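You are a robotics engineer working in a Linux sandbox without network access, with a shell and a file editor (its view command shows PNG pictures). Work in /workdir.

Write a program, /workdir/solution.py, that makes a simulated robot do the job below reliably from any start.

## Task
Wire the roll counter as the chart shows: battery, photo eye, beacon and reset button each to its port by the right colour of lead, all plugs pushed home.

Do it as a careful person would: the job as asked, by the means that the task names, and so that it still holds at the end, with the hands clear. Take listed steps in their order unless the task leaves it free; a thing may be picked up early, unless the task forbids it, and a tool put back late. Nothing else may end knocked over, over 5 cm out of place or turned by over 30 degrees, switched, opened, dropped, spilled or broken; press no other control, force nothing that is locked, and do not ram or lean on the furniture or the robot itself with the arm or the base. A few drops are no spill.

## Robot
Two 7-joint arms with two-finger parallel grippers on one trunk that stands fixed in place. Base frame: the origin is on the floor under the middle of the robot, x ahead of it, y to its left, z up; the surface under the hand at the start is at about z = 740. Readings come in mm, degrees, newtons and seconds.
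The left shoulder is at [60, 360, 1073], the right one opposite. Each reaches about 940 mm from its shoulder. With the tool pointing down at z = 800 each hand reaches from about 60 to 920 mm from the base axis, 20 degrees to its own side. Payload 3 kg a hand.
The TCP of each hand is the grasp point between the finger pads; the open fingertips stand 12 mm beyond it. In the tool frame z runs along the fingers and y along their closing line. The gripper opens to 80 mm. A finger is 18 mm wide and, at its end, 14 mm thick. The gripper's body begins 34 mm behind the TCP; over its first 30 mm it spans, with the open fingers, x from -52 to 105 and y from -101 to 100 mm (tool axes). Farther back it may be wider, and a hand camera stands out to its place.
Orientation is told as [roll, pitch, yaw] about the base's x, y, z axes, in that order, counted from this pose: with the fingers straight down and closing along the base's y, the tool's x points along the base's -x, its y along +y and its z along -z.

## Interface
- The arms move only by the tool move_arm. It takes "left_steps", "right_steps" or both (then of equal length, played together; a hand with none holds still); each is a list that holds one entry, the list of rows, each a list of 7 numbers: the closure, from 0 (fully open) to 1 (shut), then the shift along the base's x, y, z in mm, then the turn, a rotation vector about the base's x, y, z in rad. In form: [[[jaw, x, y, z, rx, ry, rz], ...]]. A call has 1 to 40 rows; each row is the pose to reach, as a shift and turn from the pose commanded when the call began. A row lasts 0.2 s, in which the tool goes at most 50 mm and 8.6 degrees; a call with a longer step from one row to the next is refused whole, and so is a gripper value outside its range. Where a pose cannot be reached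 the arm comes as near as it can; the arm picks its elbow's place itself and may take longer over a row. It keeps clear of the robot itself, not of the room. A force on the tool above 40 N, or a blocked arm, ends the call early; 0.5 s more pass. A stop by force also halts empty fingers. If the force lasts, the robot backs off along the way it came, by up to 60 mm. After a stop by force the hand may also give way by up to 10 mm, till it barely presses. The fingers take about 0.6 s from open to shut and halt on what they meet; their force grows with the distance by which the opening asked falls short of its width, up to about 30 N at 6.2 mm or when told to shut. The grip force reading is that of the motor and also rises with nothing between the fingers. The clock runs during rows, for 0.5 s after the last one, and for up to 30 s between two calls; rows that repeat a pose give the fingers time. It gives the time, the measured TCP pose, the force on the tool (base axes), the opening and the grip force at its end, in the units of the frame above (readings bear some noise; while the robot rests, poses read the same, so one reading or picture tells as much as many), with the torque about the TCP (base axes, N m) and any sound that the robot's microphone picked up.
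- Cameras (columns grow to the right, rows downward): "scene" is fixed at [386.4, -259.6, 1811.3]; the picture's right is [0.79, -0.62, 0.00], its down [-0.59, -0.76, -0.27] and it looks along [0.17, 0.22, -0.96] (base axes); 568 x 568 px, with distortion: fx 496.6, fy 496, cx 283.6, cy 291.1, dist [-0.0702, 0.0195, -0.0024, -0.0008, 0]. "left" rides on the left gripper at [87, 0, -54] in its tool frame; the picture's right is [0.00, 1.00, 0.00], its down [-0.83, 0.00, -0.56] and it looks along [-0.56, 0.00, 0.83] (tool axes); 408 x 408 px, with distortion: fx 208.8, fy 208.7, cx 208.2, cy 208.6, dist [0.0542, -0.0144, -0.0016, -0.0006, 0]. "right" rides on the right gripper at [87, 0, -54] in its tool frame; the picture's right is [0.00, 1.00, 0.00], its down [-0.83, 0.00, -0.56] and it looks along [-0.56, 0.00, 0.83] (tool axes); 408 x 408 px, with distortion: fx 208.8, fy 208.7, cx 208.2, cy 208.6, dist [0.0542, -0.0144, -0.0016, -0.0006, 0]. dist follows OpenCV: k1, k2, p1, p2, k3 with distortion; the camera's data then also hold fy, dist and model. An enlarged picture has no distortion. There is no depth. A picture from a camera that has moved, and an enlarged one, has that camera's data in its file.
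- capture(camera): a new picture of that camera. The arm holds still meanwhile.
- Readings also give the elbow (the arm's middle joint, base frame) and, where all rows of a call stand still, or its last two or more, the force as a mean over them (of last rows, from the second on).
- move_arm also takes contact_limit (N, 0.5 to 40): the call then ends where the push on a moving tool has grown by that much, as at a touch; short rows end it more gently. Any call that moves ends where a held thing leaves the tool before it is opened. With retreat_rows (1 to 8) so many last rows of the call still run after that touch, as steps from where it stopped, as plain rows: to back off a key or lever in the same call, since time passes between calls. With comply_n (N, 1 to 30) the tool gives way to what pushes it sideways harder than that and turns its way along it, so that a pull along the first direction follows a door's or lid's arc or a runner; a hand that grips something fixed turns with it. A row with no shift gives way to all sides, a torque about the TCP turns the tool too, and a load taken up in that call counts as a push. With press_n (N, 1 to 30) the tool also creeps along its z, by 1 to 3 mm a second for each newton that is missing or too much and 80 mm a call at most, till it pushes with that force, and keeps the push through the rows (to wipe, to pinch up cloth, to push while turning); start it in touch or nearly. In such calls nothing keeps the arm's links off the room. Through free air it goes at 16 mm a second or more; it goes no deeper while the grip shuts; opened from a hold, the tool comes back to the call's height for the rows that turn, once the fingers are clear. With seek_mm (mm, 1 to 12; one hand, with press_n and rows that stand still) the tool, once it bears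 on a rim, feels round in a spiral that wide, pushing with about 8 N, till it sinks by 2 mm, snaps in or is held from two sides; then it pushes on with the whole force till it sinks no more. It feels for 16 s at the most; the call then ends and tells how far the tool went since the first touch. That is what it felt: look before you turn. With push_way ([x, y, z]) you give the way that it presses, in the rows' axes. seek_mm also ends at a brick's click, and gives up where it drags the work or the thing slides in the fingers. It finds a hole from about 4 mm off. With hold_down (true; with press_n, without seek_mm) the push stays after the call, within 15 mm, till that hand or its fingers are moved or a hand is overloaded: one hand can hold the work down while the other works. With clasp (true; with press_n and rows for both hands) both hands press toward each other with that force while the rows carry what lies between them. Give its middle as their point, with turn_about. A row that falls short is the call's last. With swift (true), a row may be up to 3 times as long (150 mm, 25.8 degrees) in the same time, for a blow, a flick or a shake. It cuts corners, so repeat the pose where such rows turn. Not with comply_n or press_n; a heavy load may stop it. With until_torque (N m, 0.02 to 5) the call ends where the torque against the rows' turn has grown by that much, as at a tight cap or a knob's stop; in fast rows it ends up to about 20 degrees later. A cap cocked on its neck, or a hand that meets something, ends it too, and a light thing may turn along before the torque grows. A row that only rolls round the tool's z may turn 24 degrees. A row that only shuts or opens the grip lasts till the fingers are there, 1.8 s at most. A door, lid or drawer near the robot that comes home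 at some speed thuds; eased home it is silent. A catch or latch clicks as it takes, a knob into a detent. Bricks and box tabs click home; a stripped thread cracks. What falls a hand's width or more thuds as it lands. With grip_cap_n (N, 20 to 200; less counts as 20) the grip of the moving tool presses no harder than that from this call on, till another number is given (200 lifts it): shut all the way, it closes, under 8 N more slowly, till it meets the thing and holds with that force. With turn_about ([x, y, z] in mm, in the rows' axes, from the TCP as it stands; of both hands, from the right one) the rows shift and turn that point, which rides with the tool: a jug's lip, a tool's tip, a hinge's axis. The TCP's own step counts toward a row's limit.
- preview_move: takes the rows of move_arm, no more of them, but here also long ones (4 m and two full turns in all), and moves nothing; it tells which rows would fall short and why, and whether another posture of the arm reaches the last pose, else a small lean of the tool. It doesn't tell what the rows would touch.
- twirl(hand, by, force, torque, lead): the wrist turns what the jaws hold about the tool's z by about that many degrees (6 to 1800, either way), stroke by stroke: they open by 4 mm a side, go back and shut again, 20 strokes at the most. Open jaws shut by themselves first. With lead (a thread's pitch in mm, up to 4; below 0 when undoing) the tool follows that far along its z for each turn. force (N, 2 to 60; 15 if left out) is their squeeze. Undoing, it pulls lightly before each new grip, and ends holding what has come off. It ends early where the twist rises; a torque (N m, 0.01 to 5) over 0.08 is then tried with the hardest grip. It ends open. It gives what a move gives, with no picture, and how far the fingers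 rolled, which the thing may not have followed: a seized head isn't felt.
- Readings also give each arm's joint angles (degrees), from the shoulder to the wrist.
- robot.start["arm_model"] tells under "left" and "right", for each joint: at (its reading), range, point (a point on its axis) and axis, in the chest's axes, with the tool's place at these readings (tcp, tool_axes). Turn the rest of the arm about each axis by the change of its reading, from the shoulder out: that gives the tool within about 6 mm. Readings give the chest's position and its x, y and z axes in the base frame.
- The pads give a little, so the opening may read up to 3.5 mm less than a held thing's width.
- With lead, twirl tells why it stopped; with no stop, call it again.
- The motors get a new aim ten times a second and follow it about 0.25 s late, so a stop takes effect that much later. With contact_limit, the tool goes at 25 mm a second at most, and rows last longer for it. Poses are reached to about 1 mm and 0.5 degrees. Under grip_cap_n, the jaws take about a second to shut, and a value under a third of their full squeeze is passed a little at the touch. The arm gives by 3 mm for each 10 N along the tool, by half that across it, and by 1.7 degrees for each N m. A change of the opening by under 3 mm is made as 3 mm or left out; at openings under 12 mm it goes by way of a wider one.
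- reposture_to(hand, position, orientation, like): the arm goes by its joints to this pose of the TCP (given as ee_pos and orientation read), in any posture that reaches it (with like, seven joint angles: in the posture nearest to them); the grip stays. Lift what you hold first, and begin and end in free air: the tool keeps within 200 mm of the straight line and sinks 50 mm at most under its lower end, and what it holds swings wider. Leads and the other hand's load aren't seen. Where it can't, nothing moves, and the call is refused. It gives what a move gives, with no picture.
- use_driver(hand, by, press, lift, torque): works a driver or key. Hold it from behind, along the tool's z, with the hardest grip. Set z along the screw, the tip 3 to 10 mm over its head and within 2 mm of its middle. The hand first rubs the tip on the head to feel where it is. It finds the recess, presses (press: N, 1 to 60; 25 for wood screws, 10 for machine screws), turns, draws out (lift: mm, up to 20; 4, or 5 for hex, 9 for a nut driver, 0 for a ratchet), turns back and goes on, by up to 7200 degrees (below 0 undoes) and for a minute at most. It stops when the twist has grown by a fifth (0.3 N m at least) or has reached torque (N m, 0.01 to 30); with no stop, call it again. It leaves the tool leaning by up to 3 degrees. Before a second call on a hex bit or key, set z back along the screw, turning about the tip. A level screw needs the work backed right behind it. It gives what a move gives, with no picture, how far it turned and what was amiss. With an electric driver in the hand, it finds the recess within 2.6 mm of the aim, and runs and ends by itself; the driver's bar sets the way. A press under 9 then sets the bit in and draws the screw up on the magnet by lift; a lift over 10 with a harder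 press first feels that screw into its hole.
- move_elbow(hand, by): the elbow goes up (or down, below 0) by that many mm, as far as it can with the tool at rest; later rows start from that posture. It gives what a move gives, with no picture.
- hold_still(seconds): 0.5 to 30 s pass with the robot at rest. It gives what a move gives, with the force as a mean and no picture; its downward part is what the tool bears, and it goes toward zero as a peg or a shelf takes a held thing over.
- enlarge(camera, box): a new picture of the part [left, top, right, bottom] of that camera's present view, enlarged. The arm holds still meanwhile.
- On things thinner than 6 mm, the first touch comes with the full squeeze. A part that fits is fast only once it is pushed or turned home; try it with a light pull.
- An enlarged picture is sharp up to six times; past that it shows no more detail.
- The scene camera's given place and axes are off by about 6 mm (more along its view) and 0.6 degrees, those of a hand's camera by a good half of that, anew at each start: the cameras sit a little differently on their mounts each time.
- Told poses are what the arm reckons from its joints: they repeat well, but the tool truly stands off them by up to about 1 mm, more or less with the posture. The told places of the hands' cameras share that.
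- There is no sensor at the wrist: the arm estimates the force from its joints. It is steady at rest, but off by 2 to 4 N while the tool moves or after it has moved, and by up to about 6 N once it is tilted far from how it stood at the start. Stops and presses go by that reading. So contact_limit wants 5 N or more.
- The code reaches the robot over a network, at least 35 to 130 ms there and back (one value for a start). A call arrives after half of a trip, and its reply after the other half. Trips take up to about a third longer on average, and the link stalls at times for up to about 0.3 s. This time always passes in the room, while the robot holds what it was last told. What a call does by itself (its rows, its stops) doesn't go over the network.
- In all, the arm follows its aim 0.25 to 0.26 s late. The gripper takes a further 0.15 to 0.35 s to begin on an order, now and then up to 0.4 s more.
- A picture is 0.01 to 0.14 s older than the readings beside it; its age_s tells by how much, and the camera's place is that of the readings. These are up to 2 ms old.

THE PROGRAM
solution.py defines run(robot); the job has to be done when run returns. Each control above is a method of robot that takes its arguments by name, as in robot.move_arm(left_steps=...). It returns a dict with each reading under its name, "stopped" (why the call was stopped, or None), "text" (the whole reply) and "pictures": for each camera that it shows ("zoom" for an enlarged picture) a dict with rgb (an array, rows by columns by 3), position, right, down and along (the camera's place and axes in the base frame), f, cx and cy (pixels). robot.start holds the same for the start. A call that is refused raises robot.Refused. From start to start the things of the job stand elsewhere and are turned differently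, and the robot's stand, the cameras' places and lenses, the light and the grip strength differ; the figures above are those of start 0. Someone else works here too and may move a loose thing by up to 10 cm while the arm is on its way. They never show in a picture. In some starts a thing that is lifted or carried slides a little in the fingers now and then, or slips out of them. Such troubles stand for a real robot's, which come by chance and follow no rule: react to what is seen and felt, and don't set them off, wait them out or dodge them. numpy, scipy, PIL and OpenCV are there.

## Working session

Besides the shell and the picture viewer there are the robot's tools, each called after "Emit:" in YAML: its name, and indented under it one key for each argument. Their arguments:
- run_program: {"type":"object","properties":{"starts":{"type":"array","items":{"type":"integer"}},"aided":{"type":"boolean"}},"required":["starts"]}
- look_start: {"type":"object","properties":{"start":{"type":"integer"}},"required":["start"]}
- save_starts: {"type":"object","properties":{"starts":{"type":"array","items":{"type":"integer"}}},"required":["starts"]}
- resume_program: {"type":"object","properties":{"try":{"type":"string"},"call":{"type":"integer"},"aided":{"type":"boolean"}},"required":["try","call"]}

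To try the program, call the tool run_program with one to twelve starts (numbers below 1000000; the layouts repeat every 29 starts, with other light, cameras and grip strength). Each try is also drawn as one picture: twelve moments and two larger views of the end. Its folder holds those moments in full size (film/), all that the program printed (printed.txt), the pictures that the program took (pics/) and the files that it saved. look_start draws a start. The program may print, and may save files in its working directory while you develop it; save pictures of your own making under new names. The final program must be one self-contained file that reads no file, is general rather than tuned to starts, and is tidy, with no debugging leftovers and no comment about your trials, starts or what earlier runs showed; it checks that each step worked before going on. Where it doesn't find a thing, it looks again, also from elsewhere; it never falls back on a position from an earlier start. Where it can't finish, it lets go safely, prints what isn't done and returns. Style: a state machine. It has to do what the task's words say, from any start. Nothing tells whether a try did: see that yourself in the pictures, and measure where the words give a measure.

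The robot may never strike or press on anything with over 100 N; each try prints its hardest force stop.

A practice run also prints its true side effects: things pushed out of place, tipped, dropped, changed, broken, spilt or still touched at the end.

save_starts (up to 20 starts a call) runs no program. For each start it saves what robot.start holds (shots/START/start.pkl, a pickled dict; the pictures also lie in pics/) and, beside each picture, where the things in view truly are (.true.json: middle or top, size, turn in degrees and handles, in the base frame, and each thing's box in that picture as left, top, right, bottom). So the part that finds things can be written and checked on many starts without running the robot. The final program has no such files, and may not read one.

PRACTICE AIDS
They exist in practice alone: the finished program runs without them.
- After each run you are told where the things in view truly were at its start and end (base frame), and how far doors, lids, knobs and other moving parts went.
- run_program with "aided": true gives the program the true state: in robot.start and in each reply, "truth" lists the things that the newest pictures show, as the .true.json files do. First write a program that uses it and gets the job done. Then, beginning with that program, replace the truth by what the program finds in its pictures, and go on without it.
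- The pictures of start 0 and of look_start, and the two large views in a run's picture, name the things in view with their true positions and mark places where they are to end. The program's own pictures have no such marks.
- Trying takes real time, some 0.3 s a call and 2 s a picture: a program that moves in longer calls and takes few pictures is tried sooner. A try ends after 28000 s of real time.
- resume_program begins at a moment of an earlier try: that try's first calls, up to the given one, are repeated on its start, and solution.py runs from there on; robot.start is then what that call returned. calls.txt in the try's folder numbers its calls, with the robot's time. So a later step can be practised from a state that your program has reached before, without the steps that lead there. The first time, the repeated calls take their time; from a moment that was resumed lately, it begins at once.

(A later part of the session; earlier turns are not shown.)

View /workdir/view/m1.png

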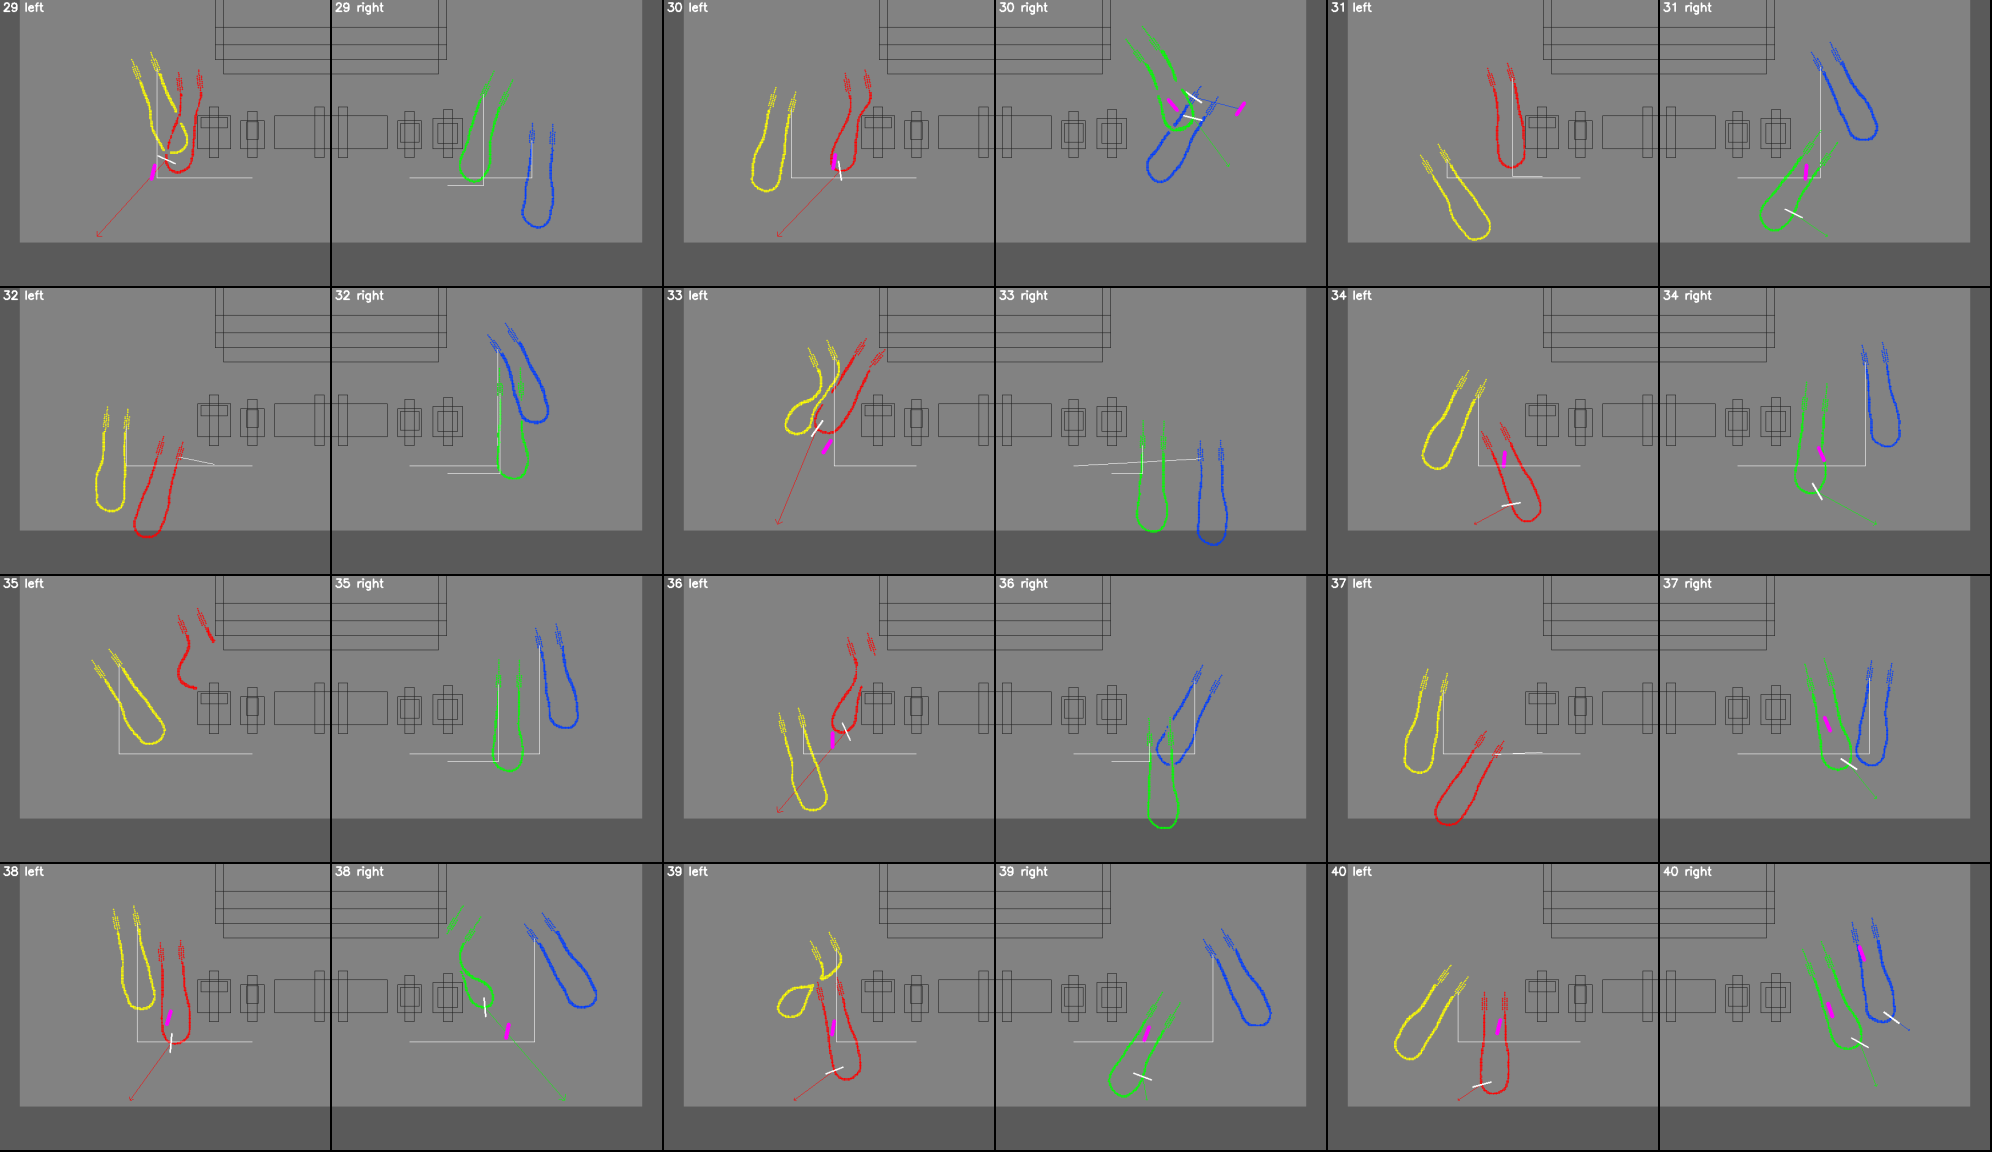

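```bash
cd /workdir && ls -la . src dev runs && cat build.sh && cat src/a_head.py
```

```text
.:
total 96
drwxr-xr-x 10 agent agent  4096 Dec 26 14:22 .
drwxr-xr-x 22 root  root   4096 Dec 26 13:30 ..
drwxr-xr-x  2 agent agent  4096 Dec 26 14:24 __pycache__
-rwxr-xr-x  1 agent agent   238 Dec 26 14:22 build.sh
drwxr-xr-x  2 agent agent  4096 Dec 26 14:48 dev
drwxr-xr-x  2 agent agent  4096 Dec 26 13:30 pics
drwxr-xr-x 23 agent agent  4096 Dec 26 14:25 runs
drwxr-xr-x 31 agent agent  4096 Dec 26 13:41 shots
-rw-r--r--  1 agent agent 45295 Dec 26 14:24 solution.py
drwxr-xr-x  2 agent agent  4096 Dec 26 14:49 src
drwxr-xr-x  3 agent agent  4096 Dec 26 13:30 start0
drwxr-xr-x  2 agent agent  4096 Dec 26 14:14 view

dev:
total 88
drwxr-xr-x  2 agent agent 4096 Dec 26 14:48 .
drwxr-xr-x 10 agent agent 4096 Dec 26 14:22 ..
-rw-r--r--  1 agent agent 3725 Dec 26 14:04 base.py
-rw-r--r--  1 agent agent 7933 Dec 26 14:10 cal.pkl
-rw-r--r--  1 agent agent 1125 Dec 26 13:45 cam.py
-rwxr-xr-x  1 agent agent  393 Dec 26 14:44 lg.sh
-rw-r--r--  1 agent agent 1982 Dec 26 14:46 lib.py
-rw-r--r--  1 agent agent  554 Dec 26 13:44 mont.py
-rw-r--r--  1 agent agent 1292 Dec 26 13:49 rect.py
-rw-r--r--  1 agent agent 2590 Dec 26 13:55 row0.py
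-rw-r--r--  1 agent agent 1746 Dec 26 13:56 rows.pkl
-rw-r--r--  1 agent agent  961 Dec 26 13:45 t1.py
-rw-r--r--  1 agent agent  765 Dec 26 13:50 t2.py
-rw-r--r--  1 agent agent  780 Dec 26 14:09 t3.py
-rw-r--r--  1 agent agent 1224 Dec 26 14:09 t4.py
-rw-r--r--  1 agent agent 1668 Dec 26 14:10 t5.py
-rw-r--r--  1 agent agent 1196 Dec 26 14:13 t6.py
-rw-r--r--  1 agent agent 2050 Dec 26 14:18 t7.py
-rw-r--r--  1 agent agent 2258 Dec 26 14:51 t8.py
-rw-r--r--  1 agent agent  957 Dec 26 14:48 t9.py
-rw-r--r--  1 agent agent 3211 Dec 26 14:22 tail.py

runs:
total 92
drwxr-xr-x 23 agent agent 4096 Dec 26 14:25 .
drwxr-xr-x 10 agent agent 4096 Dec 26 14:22 ..
drwxr-xr-x  3 agent agent 4096 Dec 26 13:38 002_start1
drwxr-xr-x  4 agent agent 4096 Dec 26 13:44 004_start0
drwxr-xr-x  4 agent agent 4096 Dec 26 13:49 005_start0
drwxr-xr-x  4 agent agent 4096 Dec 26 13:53 006_start0
drwxr-xr-x  4 agent agent 4096 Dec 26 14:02 007_start0
drwxr-xr-x  4 agent agent 4096 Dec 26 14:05 008_start29
drwxr-xr-x  4 agent agent 4096 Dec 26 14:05 008_start30
drwxr-xr-x  4 agent agent 4096 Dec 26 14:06 008_start31
drwxr-xr-x  4 agent agent 4096 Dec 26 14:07 008_start32
drwxr-xr-x  4 agent agent 4096 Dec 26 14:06 008_start33
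drwxr-xr-x  4 agent agent 4096 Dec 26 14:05 008_start34
drwxr-xr-x  4 agent agent 4096 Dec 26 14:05 008_start35
drwxr-xr-x  4 agent agent 4096 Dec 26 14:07 008_start36
drwxr-xr-x  4 agent agent 4096 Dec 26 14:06 008_start37
drwxr-xr-x  4 agent agent 4096 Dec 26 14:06 008_start38
drwxr-xr-x  4 agent agent 4096 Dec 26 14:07 008_start39
drwxr-xr-x  4 agent agent 4096 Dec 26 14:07 008_start40
drwxr-xr-x  4 agent agent 4096 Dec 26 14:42 009_start29
drwxr-xr-x  4 agent agent 4096 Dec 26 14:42 009_start32
drwxr-xr-x  4 agent agent 4096 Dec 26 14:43 009_start35
drwxr-xr-x  4 agent agent 4096 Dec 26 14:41 009_start37

src:
total 68
drwxr-xr-x  2 agent agent 4096 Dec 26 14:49 .
drwxr-xr-x 10 agent agent 4096 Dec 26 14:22 ..
-rw-r--r--  1 agent agent 6290 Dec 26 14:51 a_head.py
-rw-r--r--  1 agent agent 5207 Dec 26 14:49 b_row.py
-rw-r--r--  1 agent agent 2678 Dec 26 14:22 c_room.py
-rw-r--r--  1 agent agent 9748 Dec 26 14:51 d_leads.py
-rw-r--r--  1 agent agent 4434 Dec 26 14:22 e_arm.py
-rw-r--r--  1 agent agent 9886 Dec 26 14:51 f_plan.py
-rw-r--r--  1 agent agent 8081 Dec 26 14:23 g_job.py
#!/bin/bash
cd /workdir
if [ "$1" = dev ]; then cat src/[a-z]_*.py dev/tail.py > solution.py; else cat src/[a-z]_*.py > solution.py; fi
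python3 -m py_compile solution.py && (python3 -m pyflakes solution.py 2>/dev/null; wc -l solution.py)
"""Wires the roll counter: each device to its port, by the lead that the chart shows.

The program finds the row of boxes, calibrates both hand cameras on its sockets and then
works through the leads with a state machine (class Job). Lengths are in mm, angles in
degrees. All planning is done in the row's frame: x points into the boxes' faces, y to the
left along them, z up from the table.
"""
from dataclasses import dataclass

import cv2
import numpy as np
from scipy import ndimage, optimize, sparse, spatial
from scipy.spatial.transform import Rotation


@dataclass(frozen=True)
class Lead:
    colour: str
    hue: float
    hue_range: float
    pin: float      # length of the plugs' pins
    device: str
    port: str
    hand: str       # the side on which it is laid out


# The chart.
LEADS = (Lead("red", 2, 9, 10, "battery", "12 V", "left"),
         Lead("yellow", 47, 9, 14, "photo eye", "SENSOR", "left"),
         Lead("blue", 211, 18, 14, "beacon", "LAMP", "right"),
         Lead("green", 139, 22, 30, "reset button", "RESET", "right"))

# The equipment: where each socket sits along the row, and the sizes of plug and cord.
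SOCKETS = {"battery": 225.0, "photo eye": 143.0, "LAMP": 67.5, "12 V": 22.5,
           "RESET": -22.5, "SENSOR": -67.5, "beacon": -143.0, "reset button": -225.0}
SOCKET_HEIGHT = 40.0
BODY_RADIUS, BODY_LENGTH, BOOT_RADIUS, BOOT_LENGTH = 7.0, 30.0, 5.0, 10.0
CORD_RADIUS, CORD_LENGTH = 2.5, 390.0
TABLE_HEIGHT = 740.0

# The robot.
SIDE = {"left": 1, "right": -1}
SHOULDER = np.array([60.0, 360.0, 0.0])     # the left one, from the chest
WRIST = np.array([88.0, 0.0, -207.0])       # in the tool's frame
ARM_LENGTH = 705.0                          # from the shoulder to the wrist
FULL_OPENING, FINGER_WIDTH, FINGER_THICKNESS = 80.0, 18.0, 14.0

# The way of working. A plug is held with the fingers leaning ahead, which keeps the hand off the boxes.
GRIP_TILT = 25.0
GRIP_BEHIND = 24.0                          # the TCP behind the front of the plug's body
TIP_HEIGHT = 1.3                            # the fingertips over the table in a grasp
SKEWS = (0, -13, 13, -26, 26)
CARRY_HEIGHT, SAFE_HEIGHT = 80.0, 150.0
TRIES_PER_LEAD = 10

UP = np.array([0.0, 0.0, 1.0])


# ---------------------------------------------------------------- geometry

def unit(v):
    return v / np.linalg.norm(v, axis=-1, keepdims=True)


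def heading(yaw):
    return np.array([np.cos(np.radians(yaw)), np.sin(np.radians(yaw)), 0.0])


def yaw_of(v):
    return float(np.degrees(np.arctan2(v[1], v[0])))


def wrap(angle):
    return (angle + 180) % 360 - 180


def lattice(*axes):
    return np.array(np.meshgrid(*axes), float).reshape(len(axes), -1).T


@dataclass(frozen=True)
class Pose:
    p: np.ndarray
    R: np.ndarray

    def __matmul__(self, other):
        return Pose(self.p + self.R @ other.p, self.R @ other.R)

    def inverse(self):
        return Pose(-self.R.T @ self.p, self.R.T)

    def apply(self, points):
        return np.asarray(points, float) @ self.R.T + self.p


def pose_from(six):
    return Pose(np.array(six[:3], float), Rotation.from_rotvec(six[3:], degrees=True).as_matrix())


FINGERS_DOWN = np.diag([-1.0, 1.0, -1.0])


def stance_at(point, tilt, yaw):
    """A stance of a hand is its TCP, how far its fingers lean ahead from straight down, and its yaw."""
    return np.r_[point, tilt, yaw].astype(float)


def raised(stance, by):
    return stance + [0, 0, by, 0, 0]


def at_height(stance, height):
    return raised(stance, height - stance[2])


def tool_pose(stance):
    turn = Rotation.from_euler("yz", [-stance[3], stance[4]], degrees=True).as_matrix()
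    return Pose(stance[:3], turn @ FINGERS_DOWN)


def steps_along(stances, step):
    """The way through these stances, in steps of at most `step` mm and a matching turn."""
    steps = []
    for a, b in zip(stances, stances[1:]):
        count = max(np.linalg.norm((b - a)[:3]) / step, np.linalg.norm((b - a)[3:]) / min(7.5, step / 3), 1)
        steps += list(np.linspace(a, b, int(np.ceil(count)) + 1)[1:])
    return steps


IDENTITY = pose_from([0] * 6)


# ---------------------------------------------------------------- pictures

class View:
    """A picture with its camera; `frame` and `mount` re-express and correct the camera's pose."""

    def __init__(self, picture, frame=IDENTITY, mount=IDENTITY):
        self.rgb = np.asarray(picture["rgb"], np.float32) / 255
        axes = np.array([picture["right"], picture["down"], picture["along"]], float).T
        told = Pose(np.array(picture["position"], float), Rotation.from_matrix(axes).as_matrix())
        self.pose = frame.inverse() @ told @ mount
        self.focal = np.array([picture["f"], picture.get("fy", picture["f"])], float)
        self.centre = np.array([picture["cx"], picture["cy"]], float)
        self.dist = np.array(picture.get("dist", np.zeros(5)), float)

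    def project(self, points, pose=None):
        pose = pose or self.pose
        q = (np.asarray(points, float) - pose.p) @ pose.R
        depth = np.maximum(q[..., 2], 1.0)
        x, y = q[..., 0] / depth, q[..., 1] / depth
        k1, k2, p1, p2, k3 = self.dist
        r2 = np.minimum(x * x + y * y, 2.5)
        gain = 1 + r2 * (k1 + r2 * (k2 + r2 * k3))
        u = x * gain + 2 * p1 * x * y + p2 * (r2 + 2 * x * x)
        v = y * gain + 2 * p2 * x * y + p1 * (r2 + 2 * y * y)
        return np.stack([u, v], -1) * self.focal + self.centre

    def rays(self):
        """The way that each pixel looks."""
        rows, columns = self.rgb.shape[:2]
        level = (lattice(np.arange(columns), np.arange(rows)) - self.centre) / self.focal
        level = cv2.undistortPoints(level[:, None], np.eye(3), self.dist).reshape(rows, columns, 2)
        return (unit(np.dstack([level, np.ones((rows, columns))])) @ self.pose.R.T + 1e-9).astype(np.float32)

    def inside(self, pixels, border=0):
        return np.all((pixels >= border) & (pixels <= np.array(self.rgb.shape[1::-1]) - 1 - border), -1)


def sample(image, pixels):
    """Values of an image at an array (rows, columns, 2) of pixel places; 0 outside of it."""
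    return cv2.remap(image.astype(np.float32), pixels.astype(np.float32), None, cv2.INTER_LINEAR)


def blur(image, sigma):
    return cv2.GaussianBlur(image.astype(np.float32), (0, 0), sigma)
```

```bash
cd /workdir && cat src/b_row.py src/c_room.py
```

```text
# ---------------------------------------------------------------- the row of boxes

# Coloured patches of the boxes: hue, hue tolerance, least saturation, points on them.
LANDMARKS = (
    (47, 10, 0.45, np.r_[lattice([5, 18], [123, 143, 163], [76]), lattice([0], [123, 143, 163], [8, 25, 50])]),
    (140, 28, 0.35, np.r_[lattice([4, 58], [-197, -249], [76]), lattice([0], [-197, -223, -249], [8, 25, 50])]),
    (28, 10, 0.62, np.r_[lattice([22, 33, 44], [-154, -143, -132], [120]), lattice([16], [-150, -136], [95, 110])]))
MOUNT_SPREAD = np.array([2.5, 2.5, 4.5, 0.25, 0.25, 0.25])
HOLE_SPREAD = 0.6
SOCKET_POINTS = np.array([[0, y, SOCKET_HEIGHT] for y in SOCKETS.values()])


def row_frame(x, y, yaw, z=TABLE_HEIGHT):
    return pose_from([x, y, z, 0, 0, yaw])


def place_all(points, candidates):
    """Row points in the base frame, for each candidate (x, y, yaw) of the row."""
    turns = Rotation.from_euler("z", candidates[:, 2], degrees=True).as_matrix()
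    origins = np.c_[candidates[:, :2], np.full(len(candidates), TABLE_HEIGHT)]
    return np.einsum("nij,kj->nki", turns, points) + origins[:, None]


def guess_row(views):
    """Rough (x, y, yaw) of the row from its colours, and how many of the patches were seen."""
    maps = []
    for view in views:
        hue, sat, val = cv2.split(cv2.cvtColor(blur(view.rgb, 0.8), cv2.COLOR_RGB2HSV))
        maps.append([blur((abs(wrap(hue - h)) < width) & (sat > least) & (val > 0.1), 2)
                     for h, width, least, _ in LANDMARKS])

    def best(candidates):
        scores = np.zeros((len(LANDMARKS), len(candidates)))
        for k, landmark in enumerate(LANDMARKS):
            points = place_all(landmark[3], candidates)
            for view, colour in zip(views, maps):
                scores[k] += sample(colour[k], view.project(points)).mean(1)
        i = np.sqrt(scores).sum(0).argmax()
        return candidates[i], int((scores[:, i] > 0.35).sum())

    rough, _ = best(lattice(np.arange(540, 920, 16), np.arange(-240, 241, 16), np.arange(-20, 21, 4)))
    return best(rough + lattice(np.arange(-15, 16, 3), np.arange(-15, 16, 3), np.arange(-4, 4.1, 1)))


def find_holes(view):
    """Centres of the small dark spots that stand alone in a picture."""
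    grey = blur(view.rgb.max(2), 0.7)
    response = np.zeros_like(grey)
    size = np.zeros(grey.shape, int)
    for radius in (3, 5, 7, 10):
        ring = cv2.circle(np.zeros((2 * radius + 1,) * 2, np.uint8), (radius, radius), radius, 1)
        around = cv2.erode(grey, ring)
        contrast = (around - grey) / (around + 0.05)
        size[contrast > response + 0.05] = radius
        response = np.maximum(response, contrast)
    peaks = (response > 0.25) & (response == cv2.dilate(response, np.ones((9, 9))))
    holes = []
    for v, u in zip(*np.nonzero(peaks)):
        r = int(size[v, u]) + 1
        offsets = lattice(np.arange(-r, r + 1), np.arange(-r, r + 1))
        offsets = offsets[np.hypot(*offsets.T) <= r]
        centre = np.array([u, v], float)
        for _ in range(3):
            patch = sample(grey, (centre + offsets)[None])[0]
            weight = np.maximum(0.75 * np.percentile(patch, 60) + 0.25 * patch.min() - patch, 0) + 1e-9
            centre += weight @ offsets / weight.sum()
        if view.inside(centre, r + 2):
            holes.append(centre)
    return np.array(holes).reshape(-1, 2)


def match_sockets(views, rough):
    """Pairs one hand's pictures with the sockets: (view, sockets, pixels) for each, or None."""
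    holes = [find_holes(view) for view in views]
    if any(len(h) == 0 for h in holes):
        return None
    trees = [spatial.cKDTree(h) for h in holes]
    candidates = rough + lattice(np.arange(-24, 25, 4), np.arange(-21, 22, 3), np.arange(-4, 4.1, 1))
    points = place_all(SOCKET_POINTS, candidates)
    score = sum(np.exp(-(tree.query(view.project(points))[0] / 8) ** 2).sum(1) for view, tree in zip(views, trees))
    row, mount = np.r_[candidates[score.argmax()], TABLE_HEIGHT], IDENTITY
    for gate in (12, 5, 2.5):
        matches = []
        for view, found, tree in zip(views, holes, trees):
            off, nearest = tree.query(view.project(row_frame(*row).apply(SOCKET_POINTS), view.pose @ mount))
            matches.append((view, SOCKET_POINTS[off < gate], found[nearest[off < gate]]))
        if sum(len(sockets) for _, sockets, _ in matches) < 3 * len(views):
            return None
        row, (mount,) = calibrate([matches], row)
    return matches


def calibrate(hands, row):
    """Fits the row's (x, y, yaw, z) and the error of each hand's camera mount to the matched sockets."""
    def residuals(x):
        frame, errors = row_frame(*x[:4]), [[(x[3] - TABLE_HEIGHT) / 0.7]]
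        for matches, six in zip(hands, x[4:].reshape(-1, 6)):
            errors.append(six / MOUNT_SPREAD)
            errors += [(view.project(frame.apply(sockets), view.pose @ pose_from(six)) - pixels).ravel() / HOLE_SPREAD
                       for view, sockets, pixels in matches]
        return np.concatenate(errors)

    x = optimize.least_squares(residuals, np.r_[row, np.zeros(6 * len(hands))], loss="soft_l1").x
    return x[:4], [pose_from(six) for six in x[4:].reshape(-1, 6)]


# ---------------------------------------------------------------- what is in the hand's way

# Solids in the row's frame, each as its lowest and its highest corner.
BOXES = np.array([
    [[0, 190, 0], [70, 260, 76]], [[44, 197, 0], [66, 253, 90]],            # battery, terminals
    [[0, 118, 0], [60, 168, 76]], [[20, 131, 0], [57, 155, 114]],           # photo eye, head
    [[0, -95, 0], [70, 95, 76]],                                            # counter
    [[0, -168, 0], [60, -118, 76]], [[13, -163, 0], [53, -123, 122]],       # beacon, lamp
    [[0, -257, 0], [64, -193, 76]], [[11, -246, 0], [53, -204, 102]],       # reset box, button
    [[-19, 215, 0], [89, 235, 5]], [[-19, 133, 0], [79, 153, 5]], [[-19, -10, 0], [89, 10, 5]],
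    [[-19, -153, 0], [79, -133, 5]], [[-19, -235, 0], [83, -215, 5]],       # screw tabs
    [[160, -205, 0], [400, 205, 50]], [[190, -222, 45], [400, 222, 120]],   # chart on its feet
    [[222, -222, 45], [400, 222, 200]], [[260, -222, 45], [400, 222, 345]]], float)
TABLE_FRONT, TABLE_BACK, TABLE_SIDE = -200.0, 420.0, 640.0


def plug_box(socket):
    """The room that a plug takes up in a socket."""
    middle = np.array([0, SOCKETS[socket], SOCKET_HEIGHT])
    return middle + [[-BODY_LENGTH - BOOT_LENGTH, -BODY_RADIUS, -BODY_RADIUS], [0, BODY_RADIUS, BODY_RADIUS]]


# Points on the outside of the gripper's body, its camera and the wrist, in the tool's frame.
HAND = np.r_[lattice([-24, 0, 24], np.linspace(-102, 102, 18), [-34]),
             lattice([-28, 28], np.linspace(-102, 102, 9), [-55, -100]),
             lattice([-52], [-18, 0, 18], [-44, -64, -84]),
             lattice([77], [-15, 15], [-62]), lattice([95], [-15, 15], [-49]), lattice([111], [-15, 15], [-72]),
             lattice([-55, 55], [-55, 0, 55], [-130, -180, -230])]


def hand_shape(opening):
    finger = np.r_[lattice([-9, 9], [opening / 2, opening / 2 + 14], [12, -6]),
                   lattice([-11, 11], [opening / 2 + 27], [-20, -34])]
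    return np.r_[HAND, finger, finger * [1, -1, 1]]


def gaps(points, solids):
    """How far each point is from the nearest solid."""
    outside = np.maximum(np.maximum(solids[:, 0] - points[:, None], points[:, None] - solids[:, 1]), 0)
    return np.sqrt((outside ** 2).sum(2).min(1))


def clearance(stances, shape, solids):
    """The least gap between the solids and a shape that rides with the tool through these stances."""
    return min(gaps(tool_pose(stance).apply(shape), solids).min() for stance in stances)


def on_table(points, margin=0.0):
    x, y = points[..., 0], points[..., 1]
    return (x > TABLE_FRONT + margin) & (x < TABLE_BACK - margin) & (abs(y) < TABLE_SIDE - margin)
```

```bash
cd /workdir && cat src/d_leads.py src/e_arm.py
```

```text
# ---------------------------------------------------------------- the leads

@dataclass(frozen=True)
class Plug:
    centre: np.ndarray      # of its body
    axis: np.ndarray        # towards its pin

    def point(self, ahead):
        return self.centre + np.multiply.outer(ahead, self.axis)

    @property
    def yaw(self):
        return yaw_of(self.axis)


def ramp(value, zero, one):
    return np.clip((value - zero) / (one - zero), 0, 1)


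class Sight:
    """What a picture shows of the leads: for each a map of its colour, with the solids masked out."""

    def __init__(self, view, solids):
        self.view = view
        rays, eye = view.rays(), view.pose.p
        self.free = rays[..., 2] < -0.15
        for low, high in solids:
            a, b = (low - 1.5 - eye) / rays, (high + 1.5 - eye) / rays
            self.free &= np.maximum(np.minimum(a, b).max(2), 0) > np.maximum(a, b).min(2)
        table = self.free & on_table(eye - rays * eye[2] / np.minimum(rays[..., 2:], -0.15))
        rgb = blur(view.rgb, 0.6)
        rgb /= np.median(rgb[table] if table.sum() > 500 else rgb.reshape(-1, 3), 0) + 1e-3
        self.hue, self.saturation, self.value = cv2.split(cv2.cvtColor(rgb, cv2.COLOR_RGB2HSV))
        self.colours = {lead: self.colour_map(lead) * self.free for lead in LEADS}

    def colour_map(self, lead):
        """1 on the lead's colour, 0 off it, and a half on its edges."""
        chroma = self.saturation * self.value * ramp(abs(wrap(self.hue - lead.hue)), lead.hue_range + 6, lead.hue_range)
        near = np.ones((5, 5))
        vivid = cv2.dilate(ramp(self.saturation, 0.25, 0.42) * ramp(chroma, 0.1, 0.2), near)
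        return ramp(chroma / (cv2.dilate(chroma, near) + 1e-3), 0.25, 0.75) * vivid

    def at(self, image, points):
        pixels = self.view.project(points)
        return sample(image, pixels.reshape(-1, pixels.shape[-2], 2)).reshape(pixels.shape[:-1])

    def from_above(self, lead, height, step=2.0):
        """The colour map redrawn on a level plane: the grid's points and the values there."""
        x, y = np.meshgrid(np.arange(TABLE_FRONT - 90, 300, step), np.arange(-TABLE_SIDE, TABLE_SIDE, step))
        grid = np.dstack([x, y, np.full_like(x, height)])
        near = np.linalg.norm(grid - self.view.pose.p, axis=2) < 620
        return grid, self.at(self.colours[lead], grid) * near

    def cord_points(self, lead):
        """Points along the middle of a lead's cord, taken to lie on the table."""
        grid, colour = self.from_above(lead, CORD_RADIUS)
        labels, _ = ndimage.label(colour > 0.4, np.ones((3, 3)))
        colour = blur(colour * (np.bincount(labels.ravel())[labels] >= 12) * (labels > 0), 1.0)
        return grid[(colour > 0.25) & (colour > 0.8 * cv2.dilate(colour, np.ones((3, 3))))]

    def plug_scores(self, lead, centres, axes):
        """How well plugs at these places fit: a thick coloured body, a dark boot, then the cord."""
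        sides = unit(np.cross(axes, centres - self.view.pose.p))

        def read(image, ahead, aside):
            s, t = lattice(ahead, aside).T[..., None]
            return self.at(image, centres[:, None] + s * axes[:, None] + t * sides[:, None])

        colour = self.colours[lead]
        body = read(colour, [-11, -5, 0, 5, 11], [-4.5, 0, 4.5]).mean(1)
        beside = read(colour, [-10, 0, 10], [-11, 11]).mean(1)
        ahead = read(colour, [27], [-4.5, 0, 4.5]).mean(1)
        boot = read(colour, [-23], [-4.5, 0, 4.5]).mean(1)
        dark = read(ramp(self.value, 0.8, 0.35), [-20, -22], [-1.5, 1.5]).mean(1)
        cord = read(colour, [-32, -39], [-3, 0, 3]).max(1)
        return body * (0.55 + 0.25 * cord + 0.2 * dark) - 0.6 * beside - 0.25 * (ahead + boot)

    def plugs(self, lead):
        """The plugs of a lead that lie in view."""
        grid, colour = self.from_above(lead, BODY_RADIUS)
        thick = cv2.blur(colour, (5, 5))
        spots = grid[thick > max(0.62, np.sort(thick.ravel())[-600])]
        if len(spots) == 0:
            return []
        axes = np.tile([heading(yaw) for yaw in range(0, 360, 10)], (len(spots), 1))
        centres = np.repeat(spots, 36, 0)
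        scores = self.plug_scores(lead, centres, axes)
        found = []
        while scores.max() > 0.45 and len(found) < 2:
            i = scores.argmax()
            plug = self.fit_plug(lead, Plug(centres[i], axes[i]))
            scores[np.linalg.norm(centres - centres[i], axis=1) < 13] = 0
            if (plug and self.view.inside(self.view.project(plug.point(np.array([-38, 38])))).all()
                    and all(np.linalg.norm(plug.centre - other.centre) > 12 for other in found)):
                found.append(plug)
        return found

    def outline(self, plug):
        """Points on the edge of a plug's coloured body as seen from here, and the ways outwards."""
        ray = unit(plug.centre - self.view.pose.p)
        side = unit(np.cross(plug.axis, ray))
        top = np.cross(plug.axis, side)
        from_behind = plug.axis @ ray > 0
        half, edge = BODY_LENGTH / 2, []
        for sign in (-1, 1):
            edge += [(plug.point(s) + sign * BODY_RADIUS * side, sign * side) for s in np.linspace(-12, 12, 7)]
        for angle in np.radians([55, 72, 90, 108, 125]):
            across, up = np.cos(angle) * side, np.sin(angle) * top
            edge.append((plug.point(half) + BODY_RADIUS * (across + (up if from_behind else -up)), plug.axis))
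            edge.append((plug.point(-half) + (BOOT_RADIUS if from_behind else BODY_RADIUS) * (across + up), -plug.axis))
        return np.array(edge).transpose(1, 0, 2)

    def fit_plug(self, lead, plug):
        """Moves a plug at its height till its outline lies on the colour's edges; None if it won't."""
        def placed(x):
            return Plug(np.array([x[0], x[1], plug.centre[2]]), heading(x[2]))

        def residuals(x, edges, ways, used):
            points = self.view.project(self.outline(placed(x))[0])
            return np.r_[(((edges - points) * ways).sum(1) / (ways ** 2).sum(1) - x[3])[used], 0.5 * x[3]]

        x = np.r_[plug.centre[:2], plug.yaw, 0.0]
        for reach in (6.0, 4.0, 3.0):
            points, outwards = self.outline(placed(x))
            steps = np.linspace(-reach, reach, 25)
            profile = self.at(self.colours[lead], points[:, None] + steps[:, None] * outwards[:, None])
            inner, outer = profile[:, :4].mean(1), profile[:, -3:].mean(1)
            used = inner - outer > 0.4
            if used[:14].sum() < 6 or used[14:].sum() < 3:
                return None
            share = np.clip((profile - outer[:, None]) / np.maximum(inner - outer, 0.4)[:, None], 0, 1).mean(1)
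            edges = self.view.project(points + (2 * share[:, None] - 1) * reach * outwards)
            ways = self.view.project(points + outwards) - self.view.project(points)
            x = optimize.least_squares(residuals, x, loss="soft_l1", f_scale=0.5, args=(edges, ways, used)).x
        return placed(x)

    def seated_gap(self, lead, socket):
        """How far the plug in a socket stands out from being home; None if there is no such plug."""
        axis = heading(0)
        home = np.array([-BODY_LENGTH, SOCKETS[socket], SOCKET_HEIGHT])
        side = unit(np.cross(axis, home - self.view.pose.p))
        step, length = 0.25, 32
        ahead, aside = np.arange(-lead.pin - 12, 14, step), np.arange(-11, 11, step)
        colour = self.at(self.colours[lead], home + ahead[:, None, None] * axis + aside[:, None] * side)
        body = ndimage.uniform_filter(colour, (length, int(12 / step)), mode="constant")
        edge = body[length:] - body[:-length]
        return -float(ahead[edge.max(1).argmax() + length // 2]) if edge.max() > 0.55 else None

    def behind(self, points, plug):
        """Which of the points are seen where a plug's body is."""
        rays = unit(points - self.view.pose.p)
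        spine = plug.point(np.linspace(-12, 12, 7)) - self.view.pose.p
        return np.linalg.norm(np.cross(rays[:, None], spine), axis=2).min(1) < BODY_RADIUS + 3.5


@dataclass(frozen=True)
class Lay:
    """How a lead lies: its loose plugs and points along its cord, and the outline of all other leads."""
    lead: Lead
    plugs: list
    cord: np.ndarray
    others: np.ndarray

    def clutter(self, but=None):
        """Points, each as thick as a cord and as high as its z, that stand for all that lies about."""
        return np.concatenate([self.cord + CORD_RADIUS * UP, self.others,
                               *[plug_points(plug, self.lead) for plug in self.plugs if plug is not but]])


def plug_points(plug, lead):
    ahead, aside = np.r_[lattice(np.arange(-13, 14, 4), [-4.5, 4.5]), lattice(np.arange(-24, 16 + lead.pin, 4), [0])].T
    return plug.point(ahead) + np.outer(aside, np.cross(UP, plug.axis)) + BODY_RADIUS * UP


def linked(points, reach=16):
    tree = spatial.cKDTree(points)
    return tree.sparse_distance_matrix(tree, reach).tocsr()


def without_specks(points):
    """Those points that are part of a long strand on the table."""
    if len(points) == 0:
        return points
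    _, labels = sparse.csgraph.connected_components(linked(points))
    return points[np.bincount(labels, on_table(points, 5))[labels] >= 25]


def read_lay(sight, lead):
    plugs, cords = {}, {}
    for each in LEADS:
        cords[each] = without_specks(sight.cord_points(each))
        plugs[each] = sight.plugs(each) if len(cords[each]) else []
        for plug in plugs[each]:
            cords[each] = cords[each][~sight.behind(cords[each], plug)]
    others = [Lay(each, plugs[each], cords[each], np.zeros((0, 3))).clutter() for each in LEADS if each != lead]
    return Lay(lead, plugs[lead], cords[lead], np.concatenate(others))


# ---------------------------------------------------------------- an arm

class Arm:
    """One arm with its camera, moved by stances in the row's frame."""

    def __init__(self, robot, name):
        self.robot, self.name, self.side = robot, name, SIDE[name]
        self.frame, self.mount = row_frame(0, 0, 0), IDENTITY
        self.opening = FULL_OPENING
        self.read(robot.start)
        self.lens = View(robot.start["pictures"][name], self.tool)
        self.shoulder = np.array(robot.start["chest position"]) + SHOULDER * [1, self.side, 1]

    def read(self, reply):
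        turn = Rotation.from_euler("xyz", reply[f"{self.name}_orientation"], degrees=True).as_matrix()
        self.tool = Pose(np.array(reply[f"{self.name}_ee_pos"], float), turn @ FINGERS_DOWN)
        self.width = reply[f"{self.name}_width"]
        self.reply = reply

    @property
    def stance(self):
        pose = self.frame.inverse() @ self.tool
        _, pitch, yaw = Rotation.from_matrix(pose.R @ FINGERS_DOWN).as_euler("xyz", degrees=True)
        return stance_at(pose.p, -pitch, self.wrist_yaw(yaw))

    def wrist_yaw(self, yaw):
        """The same heading, counted within the turn that this wrist has."""
        middle = -60 * self.side
        return middle + wrap(yaw - middle)

    def spare_reach(self, stance):
        """Roughly how much nearer than the arm's limits a stance is."""
        wrist = (self.frame @ tool_pose(stance)).apply(WRIST)
        return min(ARM_LENGTH - np.linalg.norm(wrist - self.shoulder), 155 - abs(stance[4] + 60 * self.side))

    def rows(self, stances):
        poses = [self.frame @ tool_pose(stance) for stance in stances]
        return [[1 - self.opening / FULL_OPENING, *(pose.p - self.tool.p).tolist(),
                 *Rotation.from_matrix(pose.R @ self.tool.R.T).as_rotvec().tolist()] for pose in poses]

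    def reaches(self, stances):
        """Asks the robot whether the hand can go from here through these stances."""
        steps = steps_along([self.stance, *stances], 45)
        steps = [steps[round(i)] for i in np.linspace(0, len(steps) - 1, min(len(steps), 40))]
        return "fall short" not in self.robot.preview_move(**{f"{self.name}_steps": [self.rows(steps)]})["text"]

    def play(self, rows, **options):
        self.read(self.robot.move_arm(**{f"{self.name}_steps": [rows]}, **options))

    def stay(self, rows, **options):
        self.play([[1 - self.opening / FULL_OPENING] + [0.0] * 6] * rows, **options)

    def move(self, stances, step=45, **options):
        """Goes through the stances, `step` mm a row; tells whether it got to the last."""
        steps = steps_along([self.stance, *stances], step)
        for first in range(0, len(steps), 40):
            self.play(self.rows(steps[first:first + 40]), **options)
            if self.reply["stopped"]:
                return False
        return np.linalg.norm((self.stance - stances[-1])[:3]) < 4

    def way_to(self, goal, solids):
        """A way for the empty hand: straight if that is high and clear, else over the top."""
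        here = self.stance
        if (min(here[2], goal[2]) > 90
                and clearance(steps_along([here, goal], 25), hand_shape(FULL_OPENING), solids) > 20):
            return [goal]
        return [at_height(here, max(here[2], SAFE_HEIGHT)), at_height(goal, max(goal[2], SAFE_HEIGHT)), goal]

    def set_jaws(self, opening):
        self.opening = opening
        self.stay(2)

    def pixels_of(self, points):
        """Where the hand's camera now sees these points."""
        return self.lens.project((self.tool.inverse() @ self.frame).apply(points), self.lens.pose @ self.mount)

    def picture(self):
        return self.robot.capture(camera=self.name)["pictures"][self.name]

    def look(self, at=None):
        """The camera's whole view, or the part of it around the points `at`, enlarged."""
        if at is None:
            return View(self.picture(), self.frame, self.mount)
        size = np.array(self.lens.rgb.shape[1::-1])
        pixels = np.clip(self.pixels_of(at), 0, size)
        side = int(np.clip(np.ptp(pixels, axis=0).max(), size.min() / 6, size.min()))
        corner = np.clip((pixels.min(0) + pixels.max(0) - side) / 2, 0, size - side).astype(int)
        reply = self.robot.enlarge(camera=self.name, box=[*corner.tolist(), *(corner + side).tolist()])
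        return View(reply["pictures"]["zoom"], self.frame, self.mount)
```

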